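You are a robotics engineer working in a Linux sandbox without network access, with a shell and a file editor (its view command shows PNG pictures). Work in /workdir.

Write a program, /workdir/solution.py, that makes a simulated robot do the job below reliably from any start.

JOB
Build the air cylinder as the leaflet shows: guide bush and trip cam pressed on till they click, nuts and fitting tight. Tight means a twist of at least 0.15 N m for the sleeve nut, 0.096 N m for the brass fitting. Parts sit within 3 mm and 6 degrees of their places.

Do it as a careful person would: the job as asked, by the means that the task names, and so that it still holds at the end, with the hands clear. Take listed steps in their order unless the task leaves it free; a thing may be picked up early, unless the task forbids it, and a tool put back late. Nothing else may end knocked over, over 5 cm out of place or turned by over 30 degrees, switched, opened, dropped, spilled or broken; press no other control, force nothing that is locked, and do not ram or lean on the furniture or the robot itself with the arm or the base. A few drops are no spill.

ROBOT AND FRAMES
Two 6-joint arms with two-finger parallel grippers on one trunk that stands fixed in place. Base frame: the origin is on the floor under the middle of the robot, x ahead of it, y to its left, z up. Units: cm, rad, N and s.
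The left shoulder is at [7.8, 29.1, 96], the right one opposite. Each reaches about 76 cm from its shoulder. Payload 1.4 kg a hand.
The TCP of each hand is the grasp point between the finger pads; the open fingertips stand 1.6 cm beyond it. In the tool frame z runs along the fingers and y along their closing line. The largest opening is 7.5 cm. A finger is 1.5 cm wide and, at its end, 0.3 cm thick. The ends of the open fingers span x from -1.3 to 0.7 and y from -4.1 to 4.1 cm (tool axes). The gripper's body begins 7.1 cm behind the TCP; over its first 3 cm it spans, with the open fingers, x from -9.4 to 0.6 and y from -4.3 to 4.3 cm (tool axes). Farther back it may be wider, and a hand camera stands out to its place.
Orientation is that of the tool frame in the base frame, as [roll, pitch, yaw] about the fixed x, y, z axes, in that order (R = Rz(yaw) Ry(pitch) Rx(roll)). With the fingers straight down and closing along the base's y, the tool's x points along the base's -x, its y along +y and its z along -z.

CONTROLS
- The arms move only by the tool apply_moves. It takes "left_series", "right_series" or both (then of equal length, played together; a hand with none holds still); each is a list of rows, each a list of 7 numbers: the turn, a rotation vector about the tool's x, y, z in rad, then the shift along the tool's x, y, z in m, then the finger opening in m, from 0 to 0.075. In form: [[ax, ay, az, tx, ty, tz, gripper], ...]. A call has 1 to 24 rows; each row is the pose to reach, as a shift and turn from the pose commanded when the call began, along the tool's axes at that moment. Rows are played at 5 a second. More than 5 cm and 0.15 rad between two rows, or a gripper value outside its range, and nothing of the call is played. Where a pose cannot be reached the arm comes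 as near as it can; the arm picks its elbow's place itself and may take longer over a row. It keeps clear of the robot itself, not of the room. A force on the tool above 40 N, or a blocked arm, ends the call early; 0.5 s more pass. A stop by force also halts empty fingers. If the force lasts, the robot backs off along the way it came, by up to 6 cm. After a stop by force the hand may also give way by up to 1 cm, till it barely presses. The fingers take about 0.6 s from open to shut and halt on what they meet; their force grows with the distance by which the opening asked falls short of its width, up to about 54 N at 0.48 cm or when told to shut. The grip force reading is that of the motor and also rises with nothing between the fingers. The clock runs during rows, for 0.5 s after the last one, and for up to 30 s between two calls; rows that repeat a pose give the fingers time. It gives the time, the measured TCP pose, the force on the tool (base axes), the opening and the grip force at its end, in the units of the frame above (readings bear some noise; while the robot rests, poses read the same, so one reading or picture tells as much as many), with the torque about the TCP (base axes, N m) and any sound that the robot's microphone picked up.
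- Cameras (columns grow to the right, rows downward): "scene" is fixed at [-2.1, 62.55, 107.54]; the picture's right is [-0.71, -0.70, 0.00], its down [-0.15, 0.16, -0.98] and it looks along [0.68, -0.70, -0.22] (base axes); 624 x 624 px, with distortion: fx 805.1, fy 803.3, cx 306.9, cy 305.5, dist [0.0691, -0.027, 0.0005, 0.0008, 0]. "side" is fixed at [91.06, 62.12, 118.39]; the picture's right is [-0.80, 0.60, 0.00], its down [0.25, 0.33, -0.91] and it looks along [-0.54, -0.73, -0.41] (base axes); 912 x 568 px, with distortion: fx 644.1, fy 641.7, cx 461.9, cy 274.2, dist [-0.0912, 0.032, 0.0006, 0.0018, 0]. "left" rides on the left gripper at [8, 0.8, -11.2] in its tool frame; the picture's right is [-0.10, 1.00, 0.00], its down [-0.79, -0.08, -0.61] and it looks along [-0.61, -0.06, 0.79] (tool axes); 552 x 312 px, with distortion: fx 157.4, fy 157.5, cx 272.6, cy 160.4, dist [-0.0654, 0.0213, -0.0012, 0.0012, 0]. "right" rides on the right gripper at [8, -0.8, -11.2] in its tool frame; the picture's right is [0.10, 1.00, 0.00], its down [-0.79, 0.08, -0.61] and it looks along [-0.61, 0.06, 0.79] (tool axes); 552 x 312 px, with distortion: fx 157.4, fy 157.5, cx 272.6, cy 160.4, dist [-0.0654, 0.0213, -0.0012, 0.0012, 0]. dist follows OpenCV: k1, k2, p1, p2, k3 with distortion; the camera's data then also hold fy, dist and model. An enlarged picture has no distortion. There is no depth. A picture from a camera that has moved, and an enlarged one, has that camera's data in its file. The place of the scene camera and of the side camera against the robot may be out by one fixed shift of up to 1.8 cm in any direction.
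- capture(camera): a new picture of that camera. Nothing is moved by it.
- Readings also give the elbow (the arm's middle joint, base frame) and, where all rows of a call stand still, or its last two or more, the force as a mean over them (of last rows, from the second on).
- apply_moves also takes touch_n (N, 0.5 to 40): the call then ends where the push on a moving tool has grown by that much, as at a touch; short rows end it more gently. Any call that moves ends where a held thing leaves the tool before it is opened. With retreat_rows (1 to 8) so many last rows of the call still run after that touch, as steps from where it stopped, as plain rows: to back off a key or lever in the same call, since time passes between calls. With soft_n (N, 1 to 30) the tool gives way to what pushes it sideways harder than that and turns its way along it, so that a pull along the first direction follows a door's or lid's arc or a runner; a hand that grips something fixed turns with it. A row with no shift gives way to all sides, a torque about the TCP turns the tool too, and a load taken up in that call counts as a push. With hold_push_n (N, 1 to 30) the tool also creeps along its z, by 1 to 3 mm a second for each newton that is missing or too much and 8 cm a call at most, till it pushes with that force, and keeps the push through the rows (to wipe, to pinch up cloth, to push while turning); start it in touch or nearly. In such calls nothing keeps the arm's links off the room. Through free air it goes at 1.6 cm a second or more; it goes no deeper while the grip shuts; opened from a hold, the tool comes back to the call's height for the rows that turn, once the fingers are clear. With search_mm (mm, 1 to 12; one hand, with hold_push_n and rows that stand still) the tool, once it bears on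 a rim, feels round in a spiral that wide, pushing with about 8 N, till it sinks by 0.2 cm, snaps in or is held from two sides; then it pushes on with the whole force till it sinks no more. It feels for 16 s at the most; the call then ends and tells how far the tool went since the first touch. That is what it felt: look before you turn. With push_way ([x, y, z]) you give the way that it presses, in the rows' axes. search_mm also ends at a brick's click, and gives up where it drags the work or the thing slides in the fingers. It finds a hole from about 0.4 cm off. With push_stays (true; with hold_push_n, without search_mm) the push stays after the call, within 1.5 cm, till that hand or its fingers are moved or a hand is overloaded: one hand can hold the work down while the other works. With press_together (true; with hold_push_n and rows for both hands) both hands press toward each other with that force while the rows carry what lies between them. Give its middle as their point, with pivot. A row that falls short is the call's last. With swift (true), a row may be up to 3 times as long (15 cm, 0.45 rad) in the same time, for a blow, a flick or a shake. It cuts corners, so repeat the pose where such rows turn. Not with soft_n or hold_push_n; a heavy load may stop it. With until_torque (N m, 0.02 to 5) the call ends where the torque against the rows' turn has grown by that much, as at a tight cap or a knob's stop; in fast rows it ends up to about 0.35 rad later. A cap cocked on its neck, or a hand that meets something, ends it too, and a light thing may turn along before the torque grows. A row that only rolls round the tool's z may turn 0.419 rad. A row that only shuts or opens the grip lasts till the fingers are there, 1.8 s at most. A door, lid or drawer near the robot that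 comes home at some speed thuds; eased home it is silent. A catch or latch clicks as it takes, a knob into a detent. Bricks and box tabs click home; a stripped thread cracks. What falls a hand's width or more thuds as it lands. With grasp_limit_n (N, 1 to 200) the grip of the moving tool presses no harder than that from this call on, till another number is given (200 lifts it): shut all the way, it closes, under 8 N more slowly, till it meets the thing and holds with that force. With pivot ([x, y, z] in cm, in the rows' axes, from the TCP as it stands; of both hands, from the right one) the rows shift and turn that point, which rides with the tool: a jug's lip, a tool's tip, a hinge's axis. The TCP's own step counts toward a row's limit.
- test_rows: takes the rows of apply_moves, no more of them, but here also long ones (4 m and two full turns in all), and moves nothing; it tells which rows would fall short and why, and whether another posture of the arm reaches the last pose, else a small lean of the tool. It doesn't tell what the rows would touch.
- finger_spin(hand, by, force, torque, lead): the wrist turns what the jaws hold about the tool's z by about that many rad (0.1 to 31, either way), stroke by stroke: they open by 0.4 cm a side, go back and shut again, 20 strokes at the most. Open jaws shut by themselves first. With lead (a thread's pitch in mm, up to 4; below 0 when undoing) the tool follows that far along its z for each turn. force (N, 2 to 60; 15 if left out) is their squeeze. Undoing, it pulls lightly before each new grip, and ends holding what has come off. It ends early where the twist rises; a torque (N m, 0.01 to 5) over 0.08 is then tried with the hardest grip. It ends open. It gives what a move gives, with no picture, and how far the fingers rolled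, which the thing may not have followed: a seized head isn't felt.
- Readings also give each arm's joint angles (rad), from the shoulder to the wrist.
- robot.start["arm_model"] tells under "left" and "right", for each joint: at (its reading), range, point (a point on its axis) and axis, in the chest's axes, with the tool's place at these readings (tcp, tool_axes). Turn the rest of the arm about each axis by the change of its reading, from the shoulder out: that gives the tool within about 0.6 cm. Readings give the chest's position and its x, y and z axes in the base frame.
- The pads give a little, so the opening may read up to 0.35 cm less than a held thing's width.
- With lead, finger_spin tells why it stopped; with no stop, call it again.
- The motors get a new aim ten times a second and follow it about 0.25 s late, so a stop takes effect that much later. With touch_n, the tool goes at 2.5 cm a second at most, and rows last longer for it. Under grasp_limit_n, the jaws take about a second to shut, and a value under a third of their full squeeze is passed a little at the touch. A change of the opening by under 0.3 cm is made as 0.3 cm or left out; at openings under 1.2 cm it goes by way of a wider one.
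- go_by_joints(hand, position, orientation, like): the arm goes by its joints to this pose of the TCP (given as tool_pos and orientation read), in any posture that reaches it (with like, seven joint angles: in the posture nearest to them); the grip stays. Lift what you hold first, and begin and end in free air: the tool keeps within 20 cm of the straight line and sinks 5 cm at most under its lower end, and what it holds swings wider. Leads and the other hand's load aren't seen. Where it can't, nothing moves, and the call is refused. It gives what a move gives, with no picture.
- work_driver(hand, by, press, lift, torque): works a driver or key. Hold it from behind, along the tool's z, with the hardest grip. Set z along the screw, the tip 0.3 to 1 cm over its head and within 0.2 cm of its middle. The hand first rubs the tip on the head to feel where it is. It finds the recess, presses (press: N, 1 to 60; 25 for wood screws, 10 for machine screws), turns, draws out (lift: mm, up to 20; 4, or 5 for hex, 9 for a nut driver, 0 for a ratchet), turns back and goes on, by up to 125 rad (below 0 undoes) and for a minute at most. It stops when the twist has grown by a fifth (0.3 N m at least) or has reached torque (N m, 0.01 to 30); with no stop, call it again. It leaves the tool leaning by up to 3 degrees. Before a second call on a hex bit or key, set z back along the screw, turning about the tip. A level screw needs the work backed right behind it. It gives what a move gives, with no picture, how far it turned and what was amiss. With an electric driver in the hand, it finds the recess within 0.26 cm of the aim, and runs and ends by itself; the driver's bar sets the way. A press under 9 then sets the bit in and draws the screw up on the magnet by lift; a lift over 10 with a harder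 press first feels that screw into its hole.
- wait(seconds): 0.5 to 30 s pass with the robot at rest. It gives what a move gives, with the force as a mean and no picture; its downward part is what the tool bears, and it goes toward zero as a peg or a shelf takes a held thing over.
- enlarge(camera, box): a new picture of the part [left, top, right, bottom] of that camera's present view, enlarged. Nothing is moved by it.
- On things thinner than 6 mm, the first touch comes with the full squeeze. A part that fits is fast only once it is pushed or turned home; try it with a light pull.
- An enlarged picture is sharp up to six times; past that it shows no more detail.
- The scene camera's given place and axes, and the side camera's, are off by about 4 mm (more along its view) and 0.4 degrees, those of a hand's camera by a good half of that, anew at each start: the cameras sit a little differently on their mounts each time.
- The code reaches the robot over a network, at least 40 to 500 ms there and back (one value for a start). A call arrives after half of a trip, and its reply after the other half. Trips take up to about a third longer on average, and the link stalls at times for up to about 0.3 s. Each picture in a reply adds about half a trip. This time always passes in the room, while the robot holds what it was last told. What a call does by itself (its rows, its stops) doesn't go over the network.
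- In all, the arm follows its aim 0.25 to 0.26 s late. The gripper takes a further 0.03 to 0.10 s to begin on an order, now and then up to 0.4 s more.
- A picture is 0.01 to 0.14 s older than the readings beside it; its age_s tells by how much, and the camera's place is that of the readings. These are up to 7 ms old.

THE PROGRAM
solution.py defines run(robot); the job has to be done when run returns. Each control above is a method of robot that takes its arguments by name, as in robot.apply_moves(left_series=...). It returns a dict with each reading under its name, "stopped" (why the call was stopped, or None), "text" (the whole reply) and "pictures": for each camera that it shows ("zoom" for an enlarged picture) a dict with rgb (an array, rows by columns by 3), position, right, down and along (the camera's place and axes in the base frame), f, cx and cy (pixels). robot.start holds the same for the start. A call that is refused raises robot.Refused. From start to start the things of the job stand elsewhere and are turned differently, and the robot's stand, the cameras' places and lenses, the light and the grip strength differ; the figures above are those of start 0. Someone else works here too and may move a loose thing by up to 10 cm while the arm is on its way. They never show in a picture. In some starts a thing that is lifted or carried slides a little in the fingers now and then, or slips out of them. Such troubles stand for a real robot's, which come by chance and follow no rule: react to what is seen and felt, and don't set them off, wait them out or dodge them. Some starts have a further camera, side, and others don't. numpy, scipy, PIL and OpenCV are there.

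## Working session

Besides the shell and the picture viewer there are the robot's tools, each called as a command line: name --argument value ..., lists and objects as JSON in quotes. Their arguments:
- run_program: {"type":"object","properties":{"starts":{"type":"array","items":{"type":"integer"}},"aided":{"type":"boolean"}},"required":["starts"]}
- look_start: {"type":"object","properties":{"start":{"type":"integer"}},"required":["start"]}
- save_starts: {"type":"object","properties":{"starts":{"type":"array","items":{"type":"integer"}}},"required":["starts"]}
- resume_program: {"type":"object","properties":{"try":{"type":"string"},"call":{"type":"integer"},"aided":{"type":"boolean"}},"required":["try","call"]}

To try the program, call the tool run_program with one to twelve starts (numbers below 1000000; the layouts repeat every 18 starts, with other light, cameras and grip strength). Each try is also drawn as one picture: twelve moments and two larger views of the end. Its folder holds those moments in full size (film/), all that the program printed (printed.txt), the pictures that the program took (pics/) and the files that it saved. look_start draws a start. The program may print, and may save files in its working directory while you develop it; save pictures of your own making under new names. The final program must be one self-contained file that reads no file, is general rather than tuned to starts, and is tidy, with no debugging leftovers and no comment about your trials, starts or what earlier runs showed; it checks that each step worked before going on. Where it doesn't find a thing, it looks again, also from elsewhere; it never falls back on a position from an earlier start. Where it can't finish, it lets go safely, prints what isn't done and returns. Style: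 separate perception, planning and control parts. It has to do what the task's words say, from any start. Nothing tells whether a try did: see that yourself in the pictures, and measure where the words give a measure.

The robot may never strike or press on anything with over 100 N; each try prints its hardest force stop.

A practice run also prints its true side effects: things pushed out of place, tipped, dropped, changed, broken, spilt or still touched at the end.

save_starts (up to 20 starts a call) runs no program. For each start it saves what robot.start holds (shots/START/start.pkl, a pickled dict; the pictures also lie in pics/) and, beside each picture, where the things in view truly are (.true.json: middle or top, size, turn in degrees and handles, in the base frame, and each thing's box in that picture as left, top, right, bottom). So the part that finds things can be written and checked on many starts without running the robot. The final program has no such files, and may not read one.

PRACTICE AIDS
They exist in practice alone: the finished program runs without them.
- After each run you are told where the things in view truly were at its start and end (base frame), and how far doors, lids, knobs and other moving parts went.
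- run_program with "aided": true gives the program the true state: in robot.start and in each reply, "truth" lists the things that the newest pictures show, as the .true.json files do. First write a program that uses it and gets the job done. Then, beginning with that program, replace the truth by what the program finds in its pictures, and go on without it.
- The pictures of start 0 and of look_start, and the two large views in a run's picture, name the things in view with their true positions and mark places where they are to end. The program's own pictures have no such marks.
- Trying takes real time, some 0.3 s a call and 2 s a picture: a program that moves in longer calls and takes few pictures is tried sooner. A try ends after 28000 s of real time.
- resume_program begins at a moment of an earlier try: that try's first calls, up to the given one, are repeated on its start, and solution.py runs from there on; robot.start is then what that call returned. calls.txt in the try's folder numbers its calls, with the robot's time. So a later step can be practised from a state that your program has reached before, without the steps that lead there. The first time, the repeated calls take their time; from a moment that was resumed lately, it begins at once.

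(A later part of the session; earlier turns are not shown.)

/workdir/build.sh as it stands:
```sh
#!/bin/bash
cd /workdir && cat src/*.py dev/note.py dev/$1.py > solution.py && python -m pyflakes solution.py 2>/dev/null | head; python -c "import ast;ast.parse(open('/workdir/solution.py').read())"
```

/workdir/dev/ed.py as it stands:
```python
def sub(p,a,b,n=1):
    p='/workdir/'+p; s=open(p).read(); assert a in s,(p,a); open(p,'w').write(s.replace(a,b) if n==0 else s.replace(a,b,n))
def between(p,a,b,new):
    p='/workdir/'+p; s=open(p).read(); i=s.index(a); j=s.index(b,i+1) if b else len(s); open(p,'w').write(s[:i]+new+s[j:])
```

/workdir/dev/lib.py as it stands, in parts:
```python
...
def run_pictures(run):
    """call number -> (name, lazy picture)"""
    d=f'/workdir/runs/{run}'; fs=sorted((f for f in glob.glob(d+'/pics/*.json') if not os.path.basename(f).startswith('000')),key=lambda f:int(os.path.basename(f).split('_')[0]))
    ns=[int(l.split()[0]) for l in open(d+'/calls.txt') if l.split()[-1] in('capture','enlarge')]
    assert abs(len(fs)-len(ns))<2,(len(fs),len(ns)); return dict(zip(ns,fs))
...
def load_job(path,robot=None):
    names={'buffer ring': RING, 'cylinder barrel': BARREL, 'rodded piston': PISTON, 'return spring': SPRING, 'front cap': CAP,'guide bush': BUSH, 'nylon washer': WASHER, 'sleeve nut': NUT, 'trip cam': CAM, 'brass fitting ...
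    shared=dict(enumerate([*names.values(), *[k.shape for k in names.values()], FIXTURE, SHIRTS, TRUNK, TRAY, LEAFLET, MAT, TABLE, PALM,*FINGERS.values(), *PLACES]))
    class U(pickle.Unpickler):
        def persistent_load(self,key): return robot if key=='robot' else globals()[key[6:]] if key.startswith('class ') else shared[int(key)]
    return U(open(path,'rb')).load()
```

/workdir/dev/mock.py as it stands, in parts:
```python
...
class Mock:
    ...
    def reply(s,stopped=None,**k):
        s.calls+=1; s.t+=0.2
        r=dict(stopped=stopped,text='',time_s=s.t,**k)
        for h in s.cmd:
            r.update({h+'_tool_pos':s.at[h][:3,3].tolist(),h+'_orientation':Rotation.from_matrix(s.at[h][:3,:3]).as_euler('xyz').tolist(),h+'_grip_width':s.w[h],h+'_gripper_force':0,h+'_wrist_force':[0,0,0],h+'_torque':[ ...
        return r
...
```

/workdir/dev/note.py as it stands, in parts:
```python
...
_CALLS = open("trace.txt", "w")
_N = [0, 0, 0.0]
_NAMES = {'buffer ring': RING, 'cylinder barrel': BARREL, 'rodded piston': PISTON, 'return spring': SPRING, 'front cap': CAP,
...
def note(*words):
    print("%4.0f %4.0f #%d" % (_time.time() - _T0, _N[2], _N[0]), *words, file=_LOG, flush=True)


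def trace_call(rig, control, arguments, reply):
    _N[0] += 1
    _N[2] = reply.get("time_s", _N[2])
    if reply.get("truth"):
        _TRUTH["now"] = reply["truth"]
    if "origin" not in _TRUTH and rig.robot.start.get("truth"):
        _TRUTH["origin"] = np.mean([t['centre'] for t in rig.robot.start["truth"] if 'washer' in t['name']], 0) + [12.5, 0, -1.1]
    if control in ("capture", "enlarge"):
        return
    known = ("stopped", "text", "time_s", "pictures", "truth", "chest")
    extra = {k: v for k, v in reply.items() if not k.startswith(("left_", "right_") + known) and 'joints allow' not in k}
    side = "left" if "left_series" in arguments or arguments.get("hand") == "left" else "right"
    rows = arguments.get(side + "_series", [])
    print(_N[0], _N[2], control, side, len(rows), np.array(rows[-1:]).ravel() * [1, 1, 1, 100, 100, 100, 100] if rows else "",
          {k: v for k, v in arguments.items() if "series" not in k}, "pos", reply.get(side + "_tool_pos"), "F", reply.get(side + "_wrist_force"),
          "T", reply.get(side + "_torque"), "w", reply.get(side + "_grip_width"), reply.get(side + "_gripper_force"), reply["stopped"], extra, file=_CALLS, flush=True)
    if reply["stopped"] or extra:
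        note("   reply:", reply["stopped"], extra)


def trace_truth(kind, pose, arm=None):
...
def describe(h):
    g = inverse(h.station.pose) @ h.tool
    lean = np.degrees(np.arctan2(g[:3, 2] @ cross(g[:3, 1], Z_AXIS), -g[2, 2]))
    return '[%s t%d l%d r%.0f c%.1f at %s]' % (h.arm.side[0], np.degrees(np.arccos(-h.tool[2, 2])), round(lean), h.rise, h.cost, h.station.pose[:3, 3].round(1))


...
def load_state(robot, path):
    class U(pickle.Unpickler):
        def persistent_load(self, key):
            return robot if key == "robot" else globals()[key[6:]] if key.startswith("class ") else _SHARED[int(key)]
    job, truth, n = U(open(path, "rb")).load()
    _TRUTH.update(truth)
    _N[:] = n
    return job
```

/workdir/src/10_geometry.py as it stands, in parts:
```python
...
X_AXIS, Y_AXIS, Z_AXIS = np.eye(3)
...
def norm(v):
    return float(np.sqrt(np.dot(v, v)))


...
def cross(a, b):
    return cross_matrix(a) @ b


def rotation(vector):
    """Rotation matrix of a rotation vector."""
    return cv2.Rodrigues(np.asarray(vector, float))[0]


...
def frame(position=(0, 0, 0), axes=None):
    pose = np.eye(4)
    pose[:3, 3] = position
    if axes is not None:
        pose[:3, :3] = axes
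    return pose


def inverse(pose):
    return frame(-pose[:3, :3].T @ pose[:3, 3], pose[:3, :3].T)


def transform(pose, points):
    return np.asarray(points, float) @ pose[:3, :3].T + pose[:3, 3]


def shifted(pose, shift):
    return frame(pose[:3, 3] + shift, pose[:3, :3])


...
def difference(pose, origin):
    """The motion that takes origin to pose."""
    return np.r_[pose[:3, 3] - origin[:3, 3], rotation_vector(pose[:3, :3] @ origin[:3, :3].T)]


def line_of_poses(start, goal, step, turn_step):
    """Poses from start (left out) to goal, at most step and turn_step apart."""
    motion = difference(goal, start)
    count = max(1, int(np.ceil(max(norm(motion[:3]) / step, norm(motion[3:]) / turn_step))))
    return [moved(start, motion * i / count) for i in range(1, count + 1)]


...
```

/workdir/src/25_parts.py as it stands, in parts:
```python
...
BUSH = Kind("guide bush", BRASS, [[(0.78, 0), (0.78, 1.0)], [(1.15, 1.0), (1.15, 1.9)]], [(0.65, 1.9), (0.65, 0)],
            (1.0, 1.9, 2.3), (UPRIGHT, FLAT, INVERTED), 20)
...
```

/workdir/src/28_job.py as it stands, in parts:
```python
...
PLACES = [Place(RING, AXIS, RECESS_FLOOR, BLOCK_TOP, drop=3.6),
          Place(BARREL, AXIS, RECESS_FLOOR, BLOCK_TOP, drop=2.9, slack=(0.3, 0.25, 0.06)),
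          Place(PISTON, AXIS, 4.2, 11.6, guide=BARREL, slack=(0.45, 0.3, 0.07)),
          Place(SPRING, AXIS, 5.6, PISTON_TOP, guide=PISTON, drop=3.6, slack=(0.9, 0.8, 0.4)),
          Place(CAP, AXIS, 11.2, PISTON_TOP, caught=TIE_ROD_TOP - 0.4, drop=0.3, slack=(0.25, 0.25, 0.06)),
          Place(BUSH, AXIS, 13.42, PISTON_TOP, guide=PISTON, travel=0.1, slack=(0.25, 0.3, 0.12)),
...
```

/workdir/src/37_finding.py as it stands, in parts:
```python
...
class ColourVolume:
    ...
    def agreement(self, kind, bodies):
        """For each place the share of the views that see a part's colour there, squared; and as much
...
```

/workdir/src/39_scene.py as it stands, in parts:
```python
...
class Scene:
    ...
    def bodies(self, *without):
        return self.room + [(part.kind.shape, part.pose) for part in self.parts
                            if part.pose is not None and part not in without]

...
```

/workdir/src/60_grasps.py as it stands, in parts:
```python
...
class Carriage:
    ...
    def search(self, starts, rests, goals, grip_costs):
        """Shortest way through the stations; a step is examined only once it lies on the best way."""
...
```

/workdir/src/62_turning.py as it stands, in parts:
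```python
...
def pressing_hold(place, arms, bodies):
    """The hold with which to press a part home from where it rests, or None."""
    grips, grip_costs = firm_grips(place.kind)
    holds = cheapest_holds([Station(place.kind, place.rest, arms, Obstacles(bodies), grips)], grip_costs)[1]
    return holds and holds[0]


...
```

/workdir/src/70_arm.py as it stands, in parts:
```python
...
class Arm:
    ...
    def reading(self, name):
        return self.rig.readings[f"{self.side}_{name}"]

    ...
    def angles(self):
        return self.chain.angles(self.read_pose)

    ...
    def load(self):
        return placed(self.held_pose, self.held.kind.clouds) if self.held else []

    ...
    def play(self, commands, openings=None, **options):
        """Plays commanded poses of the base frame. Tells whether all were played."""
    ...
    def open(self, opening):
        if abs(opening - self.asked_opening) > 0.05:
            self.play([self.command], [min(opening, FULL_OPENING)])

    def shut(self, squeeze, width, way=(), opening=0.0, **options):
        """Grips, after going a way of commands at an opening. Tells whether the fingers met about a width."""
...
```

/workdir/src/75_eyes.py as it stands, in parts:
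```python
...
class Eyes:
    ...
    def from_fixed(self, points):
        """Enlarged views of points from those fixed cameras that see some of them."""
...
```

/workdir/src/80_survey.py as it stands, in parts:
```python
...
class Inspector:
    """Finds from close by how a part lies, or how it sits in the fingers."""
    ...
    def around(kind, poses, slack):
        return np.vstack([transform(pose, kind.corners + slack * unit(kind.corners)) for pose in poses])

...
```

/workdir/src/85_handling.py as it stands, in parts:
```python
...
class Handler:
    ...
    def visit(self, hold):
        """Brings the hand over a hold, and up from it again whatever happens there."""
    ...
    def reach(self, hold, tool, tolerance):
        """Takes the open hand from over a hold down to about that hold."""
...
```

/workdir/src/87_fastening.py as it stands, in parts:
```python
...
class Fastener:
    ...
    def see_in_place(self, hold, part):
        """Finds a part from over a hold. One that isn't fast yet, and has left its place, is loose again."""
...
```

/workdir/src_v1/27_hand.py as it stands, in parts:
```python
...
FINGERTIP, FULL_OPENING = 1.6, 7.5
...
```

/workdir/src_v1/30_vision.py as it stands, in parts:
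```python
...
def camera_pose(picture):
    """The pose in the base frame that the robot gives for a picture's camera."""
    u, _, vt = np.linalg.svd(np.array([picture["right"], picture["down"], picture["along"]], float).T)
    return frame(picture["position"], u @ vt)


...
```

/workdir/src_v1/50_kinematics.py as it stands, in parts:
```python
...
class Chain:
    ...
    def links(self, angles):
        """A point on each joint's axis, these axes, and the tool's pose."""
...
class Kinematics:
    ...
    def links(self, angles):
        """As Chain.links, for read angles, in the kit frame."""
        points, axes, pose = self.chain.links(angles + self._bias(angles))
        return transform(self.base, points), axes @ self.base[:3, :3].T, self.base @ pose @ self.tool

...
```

View /tmp/a.png

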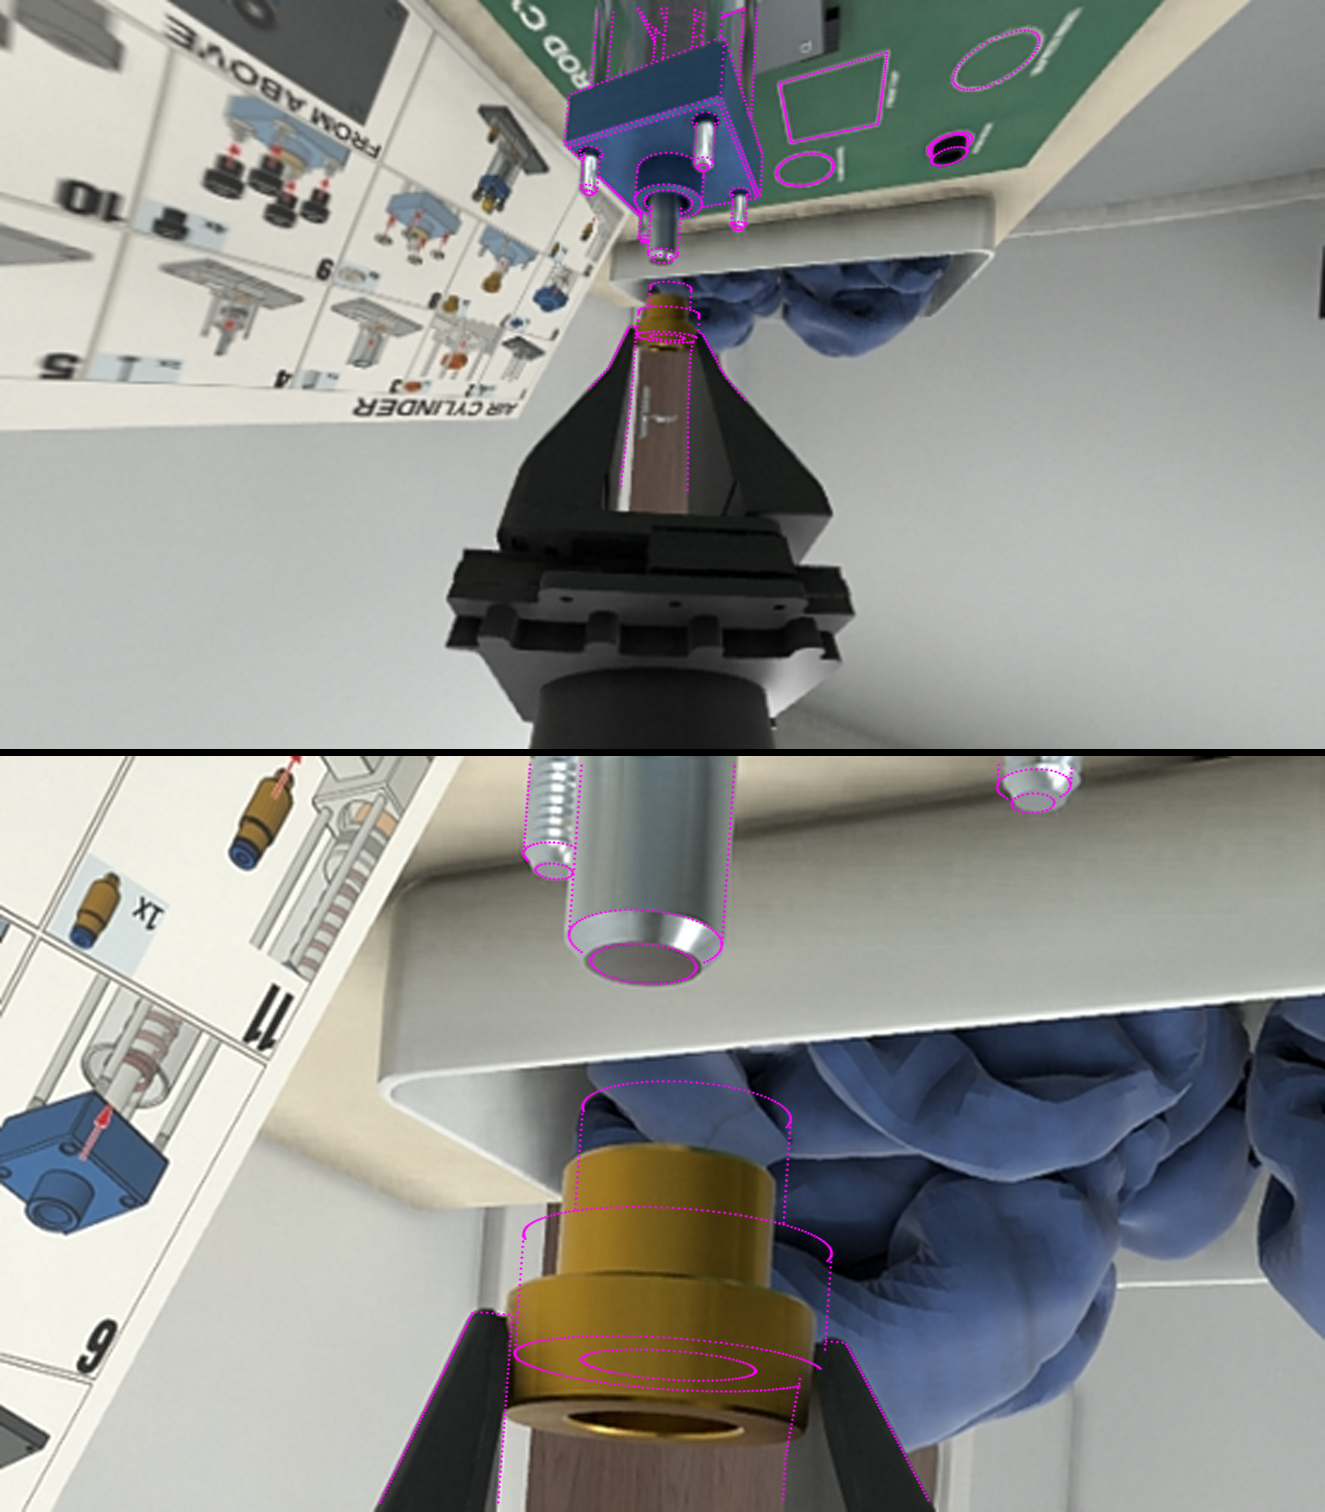

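```bash
cd /workdir && export OMP_NUM_THREADS=1 OPENBLAS_NUM_THREADS=1 && cat > /tmp/t2.py <<'E'
exec(open('dev/lib.py').read())
for run in ('020_start0','020_start5','020_start6','020_start10'):
    P=run_pictures(run); D=[]; D2=[]
    for n,f in P.items():
        if f.endswith(('left.json','right.json')) and n+1 in P:
            a,b=(json.load(open(P[k])) for k in(n,n+1)); d=difference(camera_pose(b),camera_pose(a))
            if norm(d[:3])<3:
                ta,tb=(transform(camera_pose(x),(0,0,14)) for x in(a,b)); D.append([norm(d[:3]),norm(d[3:]),norm(ta-tb)])
                if n+2 in P:
                    c=json.load(open(P[n+2])); d=difference(camera_pose(c),camera_pose(b))
                    if norm(d[:3])<3: D2.append([norm(d[:3]),norm(d[3:])])
    print(run,len(D),np.percentile(D,[50,75,90,100],axis=0).T.tolist().__repr__()[:0],np.percentile(D,[50,75,90,100],axis=0).T.round(3).tolist(),np.max(D2,0))
E
python3 /tmp/t2.py; sed -n '/^def parking_angles/,$p' src/58_viewpoints.py; cat src/37_finding.py
```

```text
020_start0 71  [[0.0, 0.01, 0.014, 0.162], [0.0, 0.0, 0.0, 0.011], [0.002, 0.01, 0.015, 0.107]] [0.01 0.  ]
020_start5 117  [[0.0, 0.01, 0.01, 0.108], [0.0, 0.0, 0.0, 0.007], [0.001, 0.01, 0.012, 0.072]] [0.01 0.  ]
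020_start6 48  [[0.0, 0.01, 0.017, 0.052], [0.0, 0.0, 0.0, 0.002], [0.001, 0.01, 0.018, 0.062]] [0. 0.]
020_start10 52  [[0.0, 0.002, 0.01, 0.017], [0.0, 0.0, 0.0, 0.001], [0.001, 0.004, 0.011, 0.013]] [0.01 0.  ]
def parking_angles(body, eyes, area):
    """A posture away from the work that hides little of the area from these places."""
    outward = np.sign(body.kinematics.chain.base[1])

    def cost(angles):
        bodies = body.hand_bodies(body.kinematics.pose(angles), FULL_OPENING) + body.limb_bodies(angles)
        return sum(hidden_by(bodies, area, eye).mean() for eye in eyes) + 0.05 * (abs(angles[0]) - angles[1])

    return min((np.array([outward * azimuth, shoulder, elbow, 1.2, 0, 0]) for azimuth in (0.2, 0.7, 1.3)
                for shoulder, elbow in ((-0.5, 1.9), (-0.8, 1.7), (-0.4, 1.1))), key=cost)


def mat_colour(views):
    """The logarithm of the mat's colour in views of one camera, or None where they show little of it."""
    xs, ys = np.meshgrid(np.arange(*MAT_X) + 0.5, np.arange(*MAT_Y) + 0.5)
    points, colours = np.c_[xs.ravel(), ys.ravel(), np.zeros(xs.size)], []
    for view in views:
        pixels = view.project(points)
        colours.append(sample(view.rgb, pixels[None])[0][view.shows(pixels)].astype(float))
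    colours = np.log(np.vstack(colours) + 6)
    colours = colours[(colours[:, 1] - colours[:, 0] > 0.15) & (colours[:, 1] - colours[:, 2] > -0.02)]
    return np.median(colours, 0) if len(colours) > 20 else None


def tint_of(colours, reference):
    """Redness, blueness and brightness of colours against a reference."""
    red, green, blue = np.moveaxis(np.log(colours.astype(np.float32) + 6) - reference.astype(np.float32), -1, 0)
    return np.stack([red - green, blue - green, green], -1)


class ColourVolume:
    """For a grid of places over the table: how well the views agree that they have a part's colour."""

    STEP = 0.45

    def __init__(self, views, low, high, solids):
        self.low, self.shape = np.array(low, float), np.ceil(np.subtract(high, low) / self.STEP).astype(int)
        points = self.low + np.indices(self.shape).reshape(3, -1).T * self.STEP
        self.open = points[:, 2] > floor_under(points) + 0.1
        self.points, self.groups = points, []
        self.fill(solids)
        references = {camera: mat_colour([view for view in views if view.camera == camera])
                      for camera in {view.camera for view in views}}
        for eye in {tuple(view.eye) for view in views if references[view.camera] is not None}:
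            group = sorted((view for view in views if tuple(view.eye) == eye), key=lambda view: view.focal[0])
            colours, seen = np.zeros((len(points), 3), np.uint8), np.zeros(len(points), bool)
            for view in group:
                pixels = view.project(points)
                shown = np.flatnonzero(view.shows(pixels))
                column, row = (pixels[shown] + 0.5).astype(int).T
                colours[shown], seen[shown] = cv2.blur(view.rgb, (3, 3))[row, column] if view.focal[0] > 300 else view.rgb[row, column], True
            self.groups.append((group[0], tint_of(colours, references[group[0].camera]), seen))

    def fill(self, bodies, margin=0.15):
        """Rules out the places within bodies."""
        for shape, pose in bodies:
            for hull in shape.hulls:
                corners = transform(pose, hull.corners)
                first = np.clip((corners.min(0) - margin - self.low) // self.STEP, 0, self.shape).astype(int)
                last = np.clip((corners.max(0) + margin - self.low) // self.STEP + 1, 0, self.shape).astype(int)
                near = np.arange(len(self.open)).reshape(self.shape)[tuple(map(slice, first, last))].ravel()
                self.open[near[hull.distance(transform(inverse(pose), self.points[near])) < margin]] = False

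    def agreement(self, kind, bodies):
        """For each place the share of the views that see a part's colour there, squared; and as much
        for those places alone whose colour the bodies behind them cannot account for."""
        matches = np.array([seen & ((tints >= kind.tint[:, 0]) & (tints <= kind.tint[:, 1])).all(1)
                            for _, tints, seen in self.groups])
        likely = np.flatnonzero(self.open & (matches.sum(0) >= max(2, len(matches) // 3)))
        agreement, witnesses = np.zeros((2, len(self.points)), np.float32)
        clear = np.array([seen[likely] for _, _, seen in self.groups])
        for shown, (view, _, _) in zip(clear, self.groups):
            shown[shown] = ~hidden_by([*view.blockers, *bodies], self.points[likely[shown]], view.eye)
        agreement[likely] = ((matches[:, likely] & clear).sum(0) / (clear.sum(0) + 0.6)) ** 2
        for match, (view, _, _) in zip(matches, self.groups):
            which = np.flatnonzero(match & (agreement > 0.25))
            behind = view.eye + (self.points[which] - view.eye) * view.eye[2] / (view.eye[2] - self.points[which, 2:])
            witnesses[which] += not kind.grey or (
                ~hidden_by([*view.blockers, *bodies], behind, view.eye, -0.3) & (TABLE.distance(behind - Z_AXIS) < 0))
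        return agreement.reshape(self.shape), agreement * (witnesses >= 2)

    def look_up(self, values, points):
        cells = ((points - self.low) / self.STEP + 0.5).astype(np.int32)
        inside = ((cells >= 0) & (cells < self.shape)).all(-1)
        return np.where(inside, values.take(cells @ np.array(values.strides, np.int32) // values.itemsize, mode="clip"), 0)


def floor_under(points):
    """Height of the table, the mat or the base plate under points."""
    x, y = points[..., 0], points[..., 1]
    on_mat = (x > MAT_X[0]) & (x < MAT_X[1]) & (np.abs(y) < MAT_Y[1])
    return np.where((np.abs(x) < PLATE[0]) & (np.abs(y) < PLATE[1]), PLATE[2], np.where(on_mat, 0, TABLE_Z))


def height_over_floor(kind, pose):
    points = placed(pose, kind.clouds)[0][0][:3].T
    return float((points[:, 2] - floor_under(points)).min())


class PartFinder:
    """Finds loose parts: by their colour where they may be, and by their edges how they lie.

    It looks for them on the table, or else perched anywhere on the cylinder.
    """

    LEAST_MERIT, SURE_MERIT = 0.6, 0.85
    OVER_TABLE, ROUND_CYLINDER = ((-25.5, -33, -0.55), (32, 38, 13)), ((-6, -10, 1.65), (6, 6, 21))

    def __init__(self, views, bodies, perched=False):
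        self.views, self.bodies, self.perched, self.random = views, list(bodies), perched, np.random.default_rng(0)
        self.volume = ColourVolume(views, *(self.ROUND_CYLINDER if perched else self.OVER_TABLE), bodies)

    def find(self, kind, count):
        """The poses of up to so many parts of a kind. Later searches take them as known."""
        (agreement, seeds), found, poses = self.volume.agreement(kind, self.bodies), [], []
        seeds = agreement if self.perched else seeds
        proposals = self.propose(kind, agreement, seeds) if seeds.any() else []
        proposals = [pose for pose, score in proposals if score > 0.4 * proposals[0][1]]
        while proposals and len(found) < count + 6 and sum(merit > self.SURE_MERIT for _, merit in found) < count:
            near = [norm(transform(pose, kind.heart) - transform(proposals[0], kind.heart)) < 2.0 for pose in proposals]
            found.append(self.confirm(kind, agreement, list(itertools.compress(proposals, near))))
            proposals = [pose for pose, done in zip(proposals, near) if not done]
        note("find", kind.name, self.perched, trace_found(self, found))
        for pose, merit in sorted(found, key=lambda entry: -entry[1]):
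            apart = all(norm(pose[:3, 3] - other[:3, 3]) > 1.5 for other in poses)
            if merit > self.LEAST_MERIT and len(poses) < count and apart:
                poses.append(pose)
                self.bodies.append((kind.shape, pose))
                self.volume.fill(self.bodies[-1:], 0.35)
        return poses

    def hover(self, kind, pose):
        """How far a pose is above where the part would lie."""
        return 0.0 if self.perched else height_over_floor(kind, pose)

    def filling(self, kind, agreement, places, axes):
        """How much more of its colour there is within a part than round it, for many poses."""
        inner, outer = (self.volume.look_up(agreement, places[:, None] + probes @ axes.transpose(0, 2, 1)).mean(1)
                        for probes in (kind.core, kind.shell))
        return inner - outer

    def propose(self, kind, agreement, seeds):
        """Poses on the table in which a part would fill a patch of its colour, with their scores."""
        random, feet = self.random, kind.corners[::1 + len(kind.corners) // 40]

        def rate(places, axes):
            if not self.perched:
                lowest = places[:, None] + feet @ axes.transpose(0, 2, 1)
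                places = places + Z_AXIS * (floor_under(lowest) - lowest[..., 2]).max(1)[:, None]
            return places, self.filling(kind, agreement, places, axes)

        weights, count, tries = seeds.astype(float) ** 2, int(4000 * kind.radius), 12
        tilts = np.where(random.random(count) < 0.6, random.choice(kind.rests, count), np.arccos(random.uniform(-1, 1, count)))
        axes = Rotation.from_euler("ZYZ", np.c_[random.uniform(0, 7, count), tilts, random.uniform(0, 7, count)]).as_matrix()
        places, scores = rate(self.volume.points[random.choice(len(weights), count, p=weights / weights.sum())]
                              - np.einsum("nij,nj->ni", axes, random.choice(kind.core, count)), axes)
        best = distinct(kind, places, axes, scores, 150)
        places, axes, scores = places[best], axes[best], scores[best]
        for spread in (0.5, 0.5, 0.35, 0.25, 0.15) if best else ():
            turns = random.normal(size=(len(places) * tries, 3)) * spread * (0.6 / kind.radius if kind.radius > 3 else 0)
            new_axes = Rotation.from_rotvec(turns).as_matrix() @ axes.repeat(tries, 0)
            new_places, new_scores = rate(places.repeat(tries, 0) + random.normal(size=turns.shape) * spread, new_axes)
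            pick = new_scores.reshape(-1, tries).argmax(1) + np.arange(len(places)) * tries
            better = new_scores[pick] > scores
            for old, new in ((places, new_places), (axes, new_axes), (scores, new_scores)):
                old[better] = new[pick][better]
        return [(frame(places[i], axes[i]), scores[i]) for i in distinct(kind, places, axes, scores, 120)]

    def confirm(self, kind, agreement, poses):
        """The best pose that a fit from about these poses leads to, and its merit."""
        def merit(fit):
            filling = self.filling(kind, agreement, fit.pose[None, :3, 3], fit.pose[None, :3, :3])[0]
            return (fit.share / kind.clarity * min(1, fit.expected / 60) * np.clip(filling / 0.3, 0, 1) ** 0.5
                    * (1 - 0.4 * np.clip((abs(self.hover(kind, fit.pose)) - 0.1) / 0.5, 0, 1)))

        def rough(start):
            heart = frame(kind.heart)
            start = fit_part(kind.bulk, start @ heart, views[:5], (0.7, 0.45, 0.25), loose, pixel_spacing=6)
            if kind.heart.any():
                return fit_part(kind.shape, start.pose @ inverse(heart), views[:5], (1.0, 0.5, 0.25), loose, pixel_spacing=8)
            return start

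        def polish(starts):
            return max((fit_part(kind.shape, fit.pose, views, (0.3, 0.2, 0.12, 0.07), loose)
                        for fit in sorted(map(rough, starts), key=merit)[-2:]), key=merit)

        centre, loose = transform(poses[0], kind.heart), stiffness(0.6, 0.35)
        views = views_for(kind, self.views, centre, self.bodies)
        resting = [rotation(Z_AXIS * azimuth) @ rotation(Y_AXIS * rest) for rest in kind.rests
                   for azimuth in (kind.SPINS[::3] if 0 < rest < np.pi else [0] if kind.round else kind.SPINS[:6])]
        best = polish(poses[:5] + [frame(centre - axes @ kind.heart, axes) for axes in resting])
        for attempt in range(4):
            if merit(best) < 0.35 or (attempt > 0 and merit(best) > self.SURE_MERIT):
                break
            flips = [best.pose @ frame(2 * kind.heart + Z_AXIS * shift, rotation(X_AXIS * np.pi))
                     for shift in (-1, -0.5, 0, 0.5, 1)]
            nudges = [moved(best.pose, self.random.normal(size=6) * np.repeat([0.4, 0.7 / kind.radius], 3)) for _ in range(6)]
            nudges.append(shifted(best.pose, -Z_AXIS * self.hover(kind, best.pose)))
            best = max(best, polish(nudges if attempt else flips), key=merit)
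        return best.pose, merit(best)


def distinct(kind, places, axes, scores, most):
    """Indices of the best poses, leaving out those much like a better one."""
    chosen, scores, hearts = [], scores.copy(), places + axes @ kind.heart
    while len(chosen) < most and scores.max(initial=0) > 0:
        best = int(np.argmax(scores))
        chosen.append(best)
        near = np.linalg.norm(hearts - hearts[best], axis=1) < 1.5
        likeness = axes[:, :, 2] @ axes[best, :, 2]
        scores[near] *= 0.93
        scores[near & ((np.abs(likeness) if kind.reversible else likeness) > 0.87)] = 0
    return chosen
```

```bash
cd /workdir && export OMP_NUM_THREADS=1 OPENBLAS_NUM_THREADS=1 && cat > /tmp/t3.py <<'E'
exec(open('dev/lib.py').read())
import re
rows=[]
for run,st in (('020_start0','state_6_414'),('020_start6','state_6_242'),('020_start10','state_6_310')):
    P=run_pictures(run); job,_,_=load_job(f'runs/{run}/{st}.pkl')
    L={int(l.split()[0]):l for l in open(f'runs/{run}/trace.txt')}
    def vec(l,k): return np.array(eval(re.search(k+r' (\[.*?\])',l).group(1)))
    for n,l in L.items():
        m=re.search(r"'touch_n': (16|22|28|34)\}",l)
        if not m or 'stopped' in l: continue
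        side=l.split()[3]; arm=job.rig.arms[side=='right']
        k=max(k for k in P if k<n and P[k].endswith(side+'.json'))
        s=1 if side=='left' else -1
        nominal=np.array([[-.10*s,1,0],[-.79,-.08*s,-.61],[-.61,-.06*s,.79]]).T; u,_,vt=np.linalg.svd(nominal)
        R=camera_pose(json.load(open(P[k])))[:3,:3]@(u@vt).T
        read=frame(vec(l,'pos'),R); r=np.array(re.search(r'\[(.*?)\]',L[n+1]).group(1).split(),float)
        cmd=read@inverse(frame(r[3:6],rotation(r[:3])))
        q=arm.chain.angles(read); dq=arm.chain.angles(cmd)-q
        pts,ax,pose=arm.chain.links(q); J=np.c_[np.cross(ax,pose[:3,3]-pts)/100,ax]
        tau=-J@np.r_[vec(l,'F'),vec(l,'T')]
        rows.append(np.r_[dq,tau])
rows=np.array(rows); print(len(rows))
for j in range(6):
    k=rows[:,j]@rows[:,6+j]/(rows[:,j]@rows[:,j]); print(j,'K %.1f'%k,'rms tau %.2f res %.2f'%(rows[:,6+j].std(),(rows[:,6+j]-k*rows[:,j]).std()), np.corrcoef(rows[:,j],rows[:,6+j])[0,1].round(2))
print(rows[:12])
E
python3 /tmp/t3.py
```

```text
57
0 K 420.6 rms tau 2.79 res 1.07 0.92
1 K 337.3 rms tau 2.33 res 2.64 0.53
2 K 98.8 rms tau 1.96 res 1.50 0.69
3 K 5.6 rms tau 0.74 res 0.74 0.18
4 K 9.6 rms tau 0.83 res 0.63 0.65
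5 K 2.6 rms tau 0.41 res 0.41 0.07
[[-0.001  0.009 -0.002  0.036 -0.009  0.004 -1.485  2.566 -0.504  0.67  -0.108  0.096]
 [-0.003  0.011  0.001  0.044 -0.016  0.004 -1.385  2.761 -1.001  0.723 -0.302  0.165]
 [-0.005  0.01   0.003  0.066 -0.017  0.011 -0.777  2.802 -0.376  0.757 -0.322  0.247]
 [-0.004  0.017  0.034  0.01  -0.018  0.022 -0.917  8.991  2.475  2.543 -0.541  0.762]
 [ 0.002  0.006 -0.002  0.043  0.02  -0.002  0.898  2.035 -0.975  0.411  0.281 -0.12 ]
 [ 0.002  0.01  -0.004  0.055  0.011 -0.001  0.983  3.037 -0.523  0.791  0.308 -0.116]
 [ 0.002  0.008  0.003  0.071  0.011 -0.005  0.996  2.887 -0.069  0.774  0.144 -0.183]
 [ 0.002  0.017  0.021  0.031  0.011 -0.011  1.411  8.52   2.273  2.39   0.333 -0.591]
 [-0.     0.014 -0.004  0.029  0.026 -0.003 -0.025  3.359  1.802  0.415  0.636 -0.13 ]
 [ 0.003  0.01   0.014  0.022  0.039 -0.012  1.542  4.776  2.254  0.283  0.82  -0.371]
 [ 0.003  0.007  0.044 -0.012  0.042 -0.001  1.551  6.945  3.867  0.751  0.924 -0.527]
 [ 0.     0.013  0.058 -0.037  0.031  0.006  1.684  9.032  4.971  0.817  1.308 -0.927]]
```

```bash
cd /workdir && export OMP_NUM_THREADS=1 OPENBLAS_NUM_THREADS=1 && python3 - <<'E'
exec(open('dev/ed.py').read())
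sub('dev/note.py','''    if control in ("capture", "enlarge"):
        return
''','''    pickle.dump((_N[0], control, arguments, {k: v for k, v in reply.items() if k not in ("pictures", "text")},
                 {arm.side: arm.command for arm in rig.arms}), _REPLIES)
    _REPLIES.flush()
    if control in ("capture", "enlarge"):
        return
''')
sub('dev/note.py','_N = [0, 0, 0.0]','_REPLIES = open("replies.pkl", "wb")\n_N = [0, 0, 0.0]')
sub('dev/note.py',"and 'joints allow' not in k}","and 'joints allow' not in k and k != 'stops so far'}")
sub('dev/note.py','''    _N[:] = n
    return job
''','''    _N[:] = n
    job.rig.readings = dict(robot.start)
    for arm in job.rig.arms:
        arm.command, arm.asked_opening, arm.trim = arm.read_pose, min(arm.opening, FULL_OPENING), np.zeros(6)
    return job
''')
sub('src/37_finding.py',"seeds = agreement if self.perched else seeds","seeds = agreement.ravel() if self.perched else seeds")
E
cat > dev/e13.py <<'E'


def bear(arm, point, force, K, gain=1.0):
    points, axes, pose = arm.chain.links(arm.angles)
    levers = np.c_[np.cross(axes, pose[:3, 3] - points) / 100, axes]
    felt = np.r_[arm.reading("wrist_force"), arm.reading("torque")]
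    wanted = np.r_[force * Z_AXIS, cross((point - arm.pose[:3, 3]) / 100, force * Z_AXIS)]
    dq = gain * levers @ (felt - wanted) / K
    goal = arm.chain.pose(arm.chain.angles(arm.command) + dq)
    arm.play(line_of_poses(arm.command, goal, 0.5, 0.04) + [goal] * 2)
    felt = np.r_[arm.reading("wrist_force"), arm.reading("torque")]
    note("bear", force, "W", felt, "dq", arm.chain.angles(arm.command) - arm.angles, "tau", -levers @ felt)


def run(robot):
    job = load_state(robot, "/workdir/runs/020_start6/state_6_242.pkl")
    _N[0] = 272
    part = next(p for p in job.scene.parts if p.kind is BUSH)
    part.place = PLACES[5]
    part.pose = shifted(part.place.rest, (0.03, -0.05, 0))
    F = job.fastener
    hold = pressing_hold(part.place, job.rig.arms, job.scene.bodies(part))
    note(describe(hold))
    with F.handler.visit(hold) as arm:
        F.see_in_place(hold, part)
        F.handler.reach(hold, shifted(hold.tool, (part.pose - hold.station.pose)[:3, 3]), (0.1, 0.1, 0.15))
        arm.shut(40, hold.width)
        start, command = arm.pose, arm.command
        K = np.array([400, 340, 150, 20, 20, 15.0])
        for force in (0, 4, 4, 8, 8, 8, 11, 11, 14, 14, 17, 17, 20, 20, 24, 24):
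            bear(arm, part.pose[:3, 3], force, K)
            note("   moved", difference(arm.pose, start), job.rig.clicks, trace_truth(part.kind, part.pose, arm))
            if force in (8, 17):
                job.surveyor.eyes.from_fixed(Inspector.around(BUSH, [part.pose], 2))
            if job.rig.clicks:
                break
        arm.play(line_of_poses(arm.command, command, 0.5, 0.04))
        arm.open(hold.opening)
        note("opening", arm.opening, arm.reading("wrist_force"))
E
./build.sh e13
```

```text
(no output)
```

resume_program --try "020_start6" --call 272 --aided true

```text
start 6: the program ran to its end; ended at 485 s after 38 calls; force stops 0; side effects: none; picture: runs/021_start6/film.png
truly, at the start (base frame, cm): buffer ring middle [34.3, -6.4, 75.3], turned -135.0 degrees; cylinder barrel middle [38.2, 25.9, 78.6], turned 5.0 degrees; rodded piston middle [62.4, 8.1, 81.0], turned -178.0 degrees; return spring middle [68.3, 23.2, 77.0], turned -98.0 degrees; front cap middle [46.6, 20.4, 76.4], turned -91.0 degrees; nylon washer middle [41.6, 3.8, 75.9], turned -90.0 degrees; nylon washer middle [41.6, -1.4, 75.9], turned -90.0 degrees; nylon washer middle [41.6, -6.6, 75.9], turned -90.0 degrees; nylon washer middle [41.6, -11.8, 75.9], turned -90.0 degrees; guide bush middle [63.7, 13.2, 75.7], turned 79.0 degrees; sleeve nut middle [64.4, -23.2, 75.9], turned -22.0 degrees; sleeve nut middle [46.8, 1.5, 75.9], turned 92.0 degrees; sleeve nut middle [36.9, -16.4, 75.9], turned 14.0 degrees; sleeve nut middle [50.1, -17.2, 75.9], turned -100.0 degrees; trip cam middle [35.3, -21.4, 76.0], turned -152.0 degrees; brass fitting middle [46.2, -3.9, 75.7], turned 36.0 degrees
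truly, at the end (base frame, cm): buffer ring middle [54.0, -3.9, 78.5], turned 108.0 degrees; cylinder barrel middle [54.1, -3.9, 82.2], turned -58.0 degrees; rodded piston middle [54.1, -3.9, 85.2], turned 101.0 degrees; return spring middle [54.0, -4.0, 83.4], turned -175.0 degrees; front cap middle [54.0, -3.9, 87.6], turned -90.0 degrees; nylon washer middle [41.6, 3.8, 75.9], turned -90.0 degrees; nylon washer middle [41.6, -1.4, 75.9], turned -90.0 degrees; nylon washer middle [41.6, -6.6, 75.9], turned -90.0 degrees; nylon washer middle [41.6, -11.8, 75.9], turned -90.0 degrees; guide bush middle [54.0, -3.9, 89.3], turned 51.0 degrees; sleeve nut middle [64.5, -22.9, 75.9], turned 63.0 degrees; sleeve nut middle [47.1, 1.6, 75.9], turned 6.0 degrees; sleeve nut middle [36.9, -16.2, 75.9], turned 101.0 degrees; sleeve nut middle [50.4, -17.3, 75.9], turned -13.0 degrees; trip cam middle [35.3, -21.4, 76.0], turned -152.0 degrees; brass fitting middle [46.4, -4.1, 75.7], turned -37.0 degrees
```

```bash
cd /workdir; cat dev/lg.sh; cat dev/e13.py; ls runs/021_start6; wc -l src/*.py
```

```text
#!/bin/bash
# lg.sh RUN [from-pattern] [to-pattern]
grep -v "find \| hand \|travel\|settle\|STATE" /workdir/runs/$1/log.txt | grep -v "reply: None {.stops so far" | sed 's/  */ /g; s/\[ /[/g' | sed -n "/${2:-.}/,/${3:-XXXXX}/p" | cut -c1-${W:-200}


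def bear(arm, point, force, K, gain=1.0):
    points, axes, pose = arm.chain.links(arm.angles)
    levers = np.c_[np.cross(axes, pose[:3, 3] - points) / 100, axes]
    felt = np.r_[arm.reading("wrist_force"), arm.reading("torque")]
    wanted = np.r_[force * Z_AXIS, cross((point - arm.pose[:3, 3]) / 100, force * Z_AXIS)]
    dq = gain * levers @ (felt - wanted) / K
    goal = arm.chain.pose(arm.chain.angles(arm.command) + dq)
    arm.play(line_of_poses(arm.command, goal, 0.5, 0.04) + [goal] * 2)
    felt = np.r_[arm.reading("wrist_force"), arm.reading("torque")]
    note("bear", force, "W", felt, "dq", arm.chain.angles(arm.command) - arm.angles, "tau", -levers @ felt)


def run(robot):
    job = load_state(robot, "/workdir/runs/020_start6/state_6_242.pkl")
    _N[0] = 272
    part = next(p for p in job.scene.parts if p.kind is BUSH)
    part.place = PLACES[5]
    part.pose = shifted(part.place.rest, (0.03, -0.05, 0))
    F = job.fastener
    hold = pressing_hold(part.place, job.rig.arms, job.scene.bodies(part))
    note(describe(hold))
    with F.handler.visit(hold) as arm:
        F.see_in_place(hold, part)
        F.handler.reach(hold, shifted(hold.tool, (part.pose - hold.station.pose)[:3, 3]), (0.1, 0.1, 0.15))
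        arm.shut(40, hold.width)
        start, command = arm.pose, arm.command
        K = np.array([400, 340, 150, 20, 20, 15.0])
        for force in (0, 4, 4, 8, 8, 8, 11, 11, 14, 14, 17, 17, 20, 20, 24, 24):
            bear(arm, part.pose[:3, 3], force, K)
            note("   moved", difference(arm.pose, start), job.rig.clicks, trace_truth(part.kind, part.pose, arm))
            if force in (8, 17):
                job.surveyor.eyes.from_fixed(Inspector.around(BUSH, [part.pose], 2))
            if job.rig.clicks:
                break
        arm.play(line_of_poses(arm.command, command, 0.5, 0.04))
        arm.open(hold.opening)
        note("opening", arm.opening, arm.reading("wrist_force"))
calls.txt
film
film.png
fits
log.txt
pics
printed.txt
replies.pkl
solution.py
trace.txt
    18 src/00_head.py
   239 src/10_geometry.py
    65 src/20_kit.py
    77 src/25_parts.py
    40 src/27_hand.py
    39 src/28_job.py
   262 src/30_vision.py
    85 src/35_fitting.py
   203 src/37_finding.py
    23 src/38_room.py
    81 src/39_scene.py
   156 src/50_kinematics.py
   139 src/55_paths.py
    38 src/58_viewpoints.py
   292 src/60_grasps.py
    64 src/62_turning.py
   175 src/70_arm.py
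   131 src/75_eyes.py
   138 src/80_survey.py
   156 src/85_handling.py
   161 src/87_fastening.py
   125 src/90_job.py
  2707 total
```

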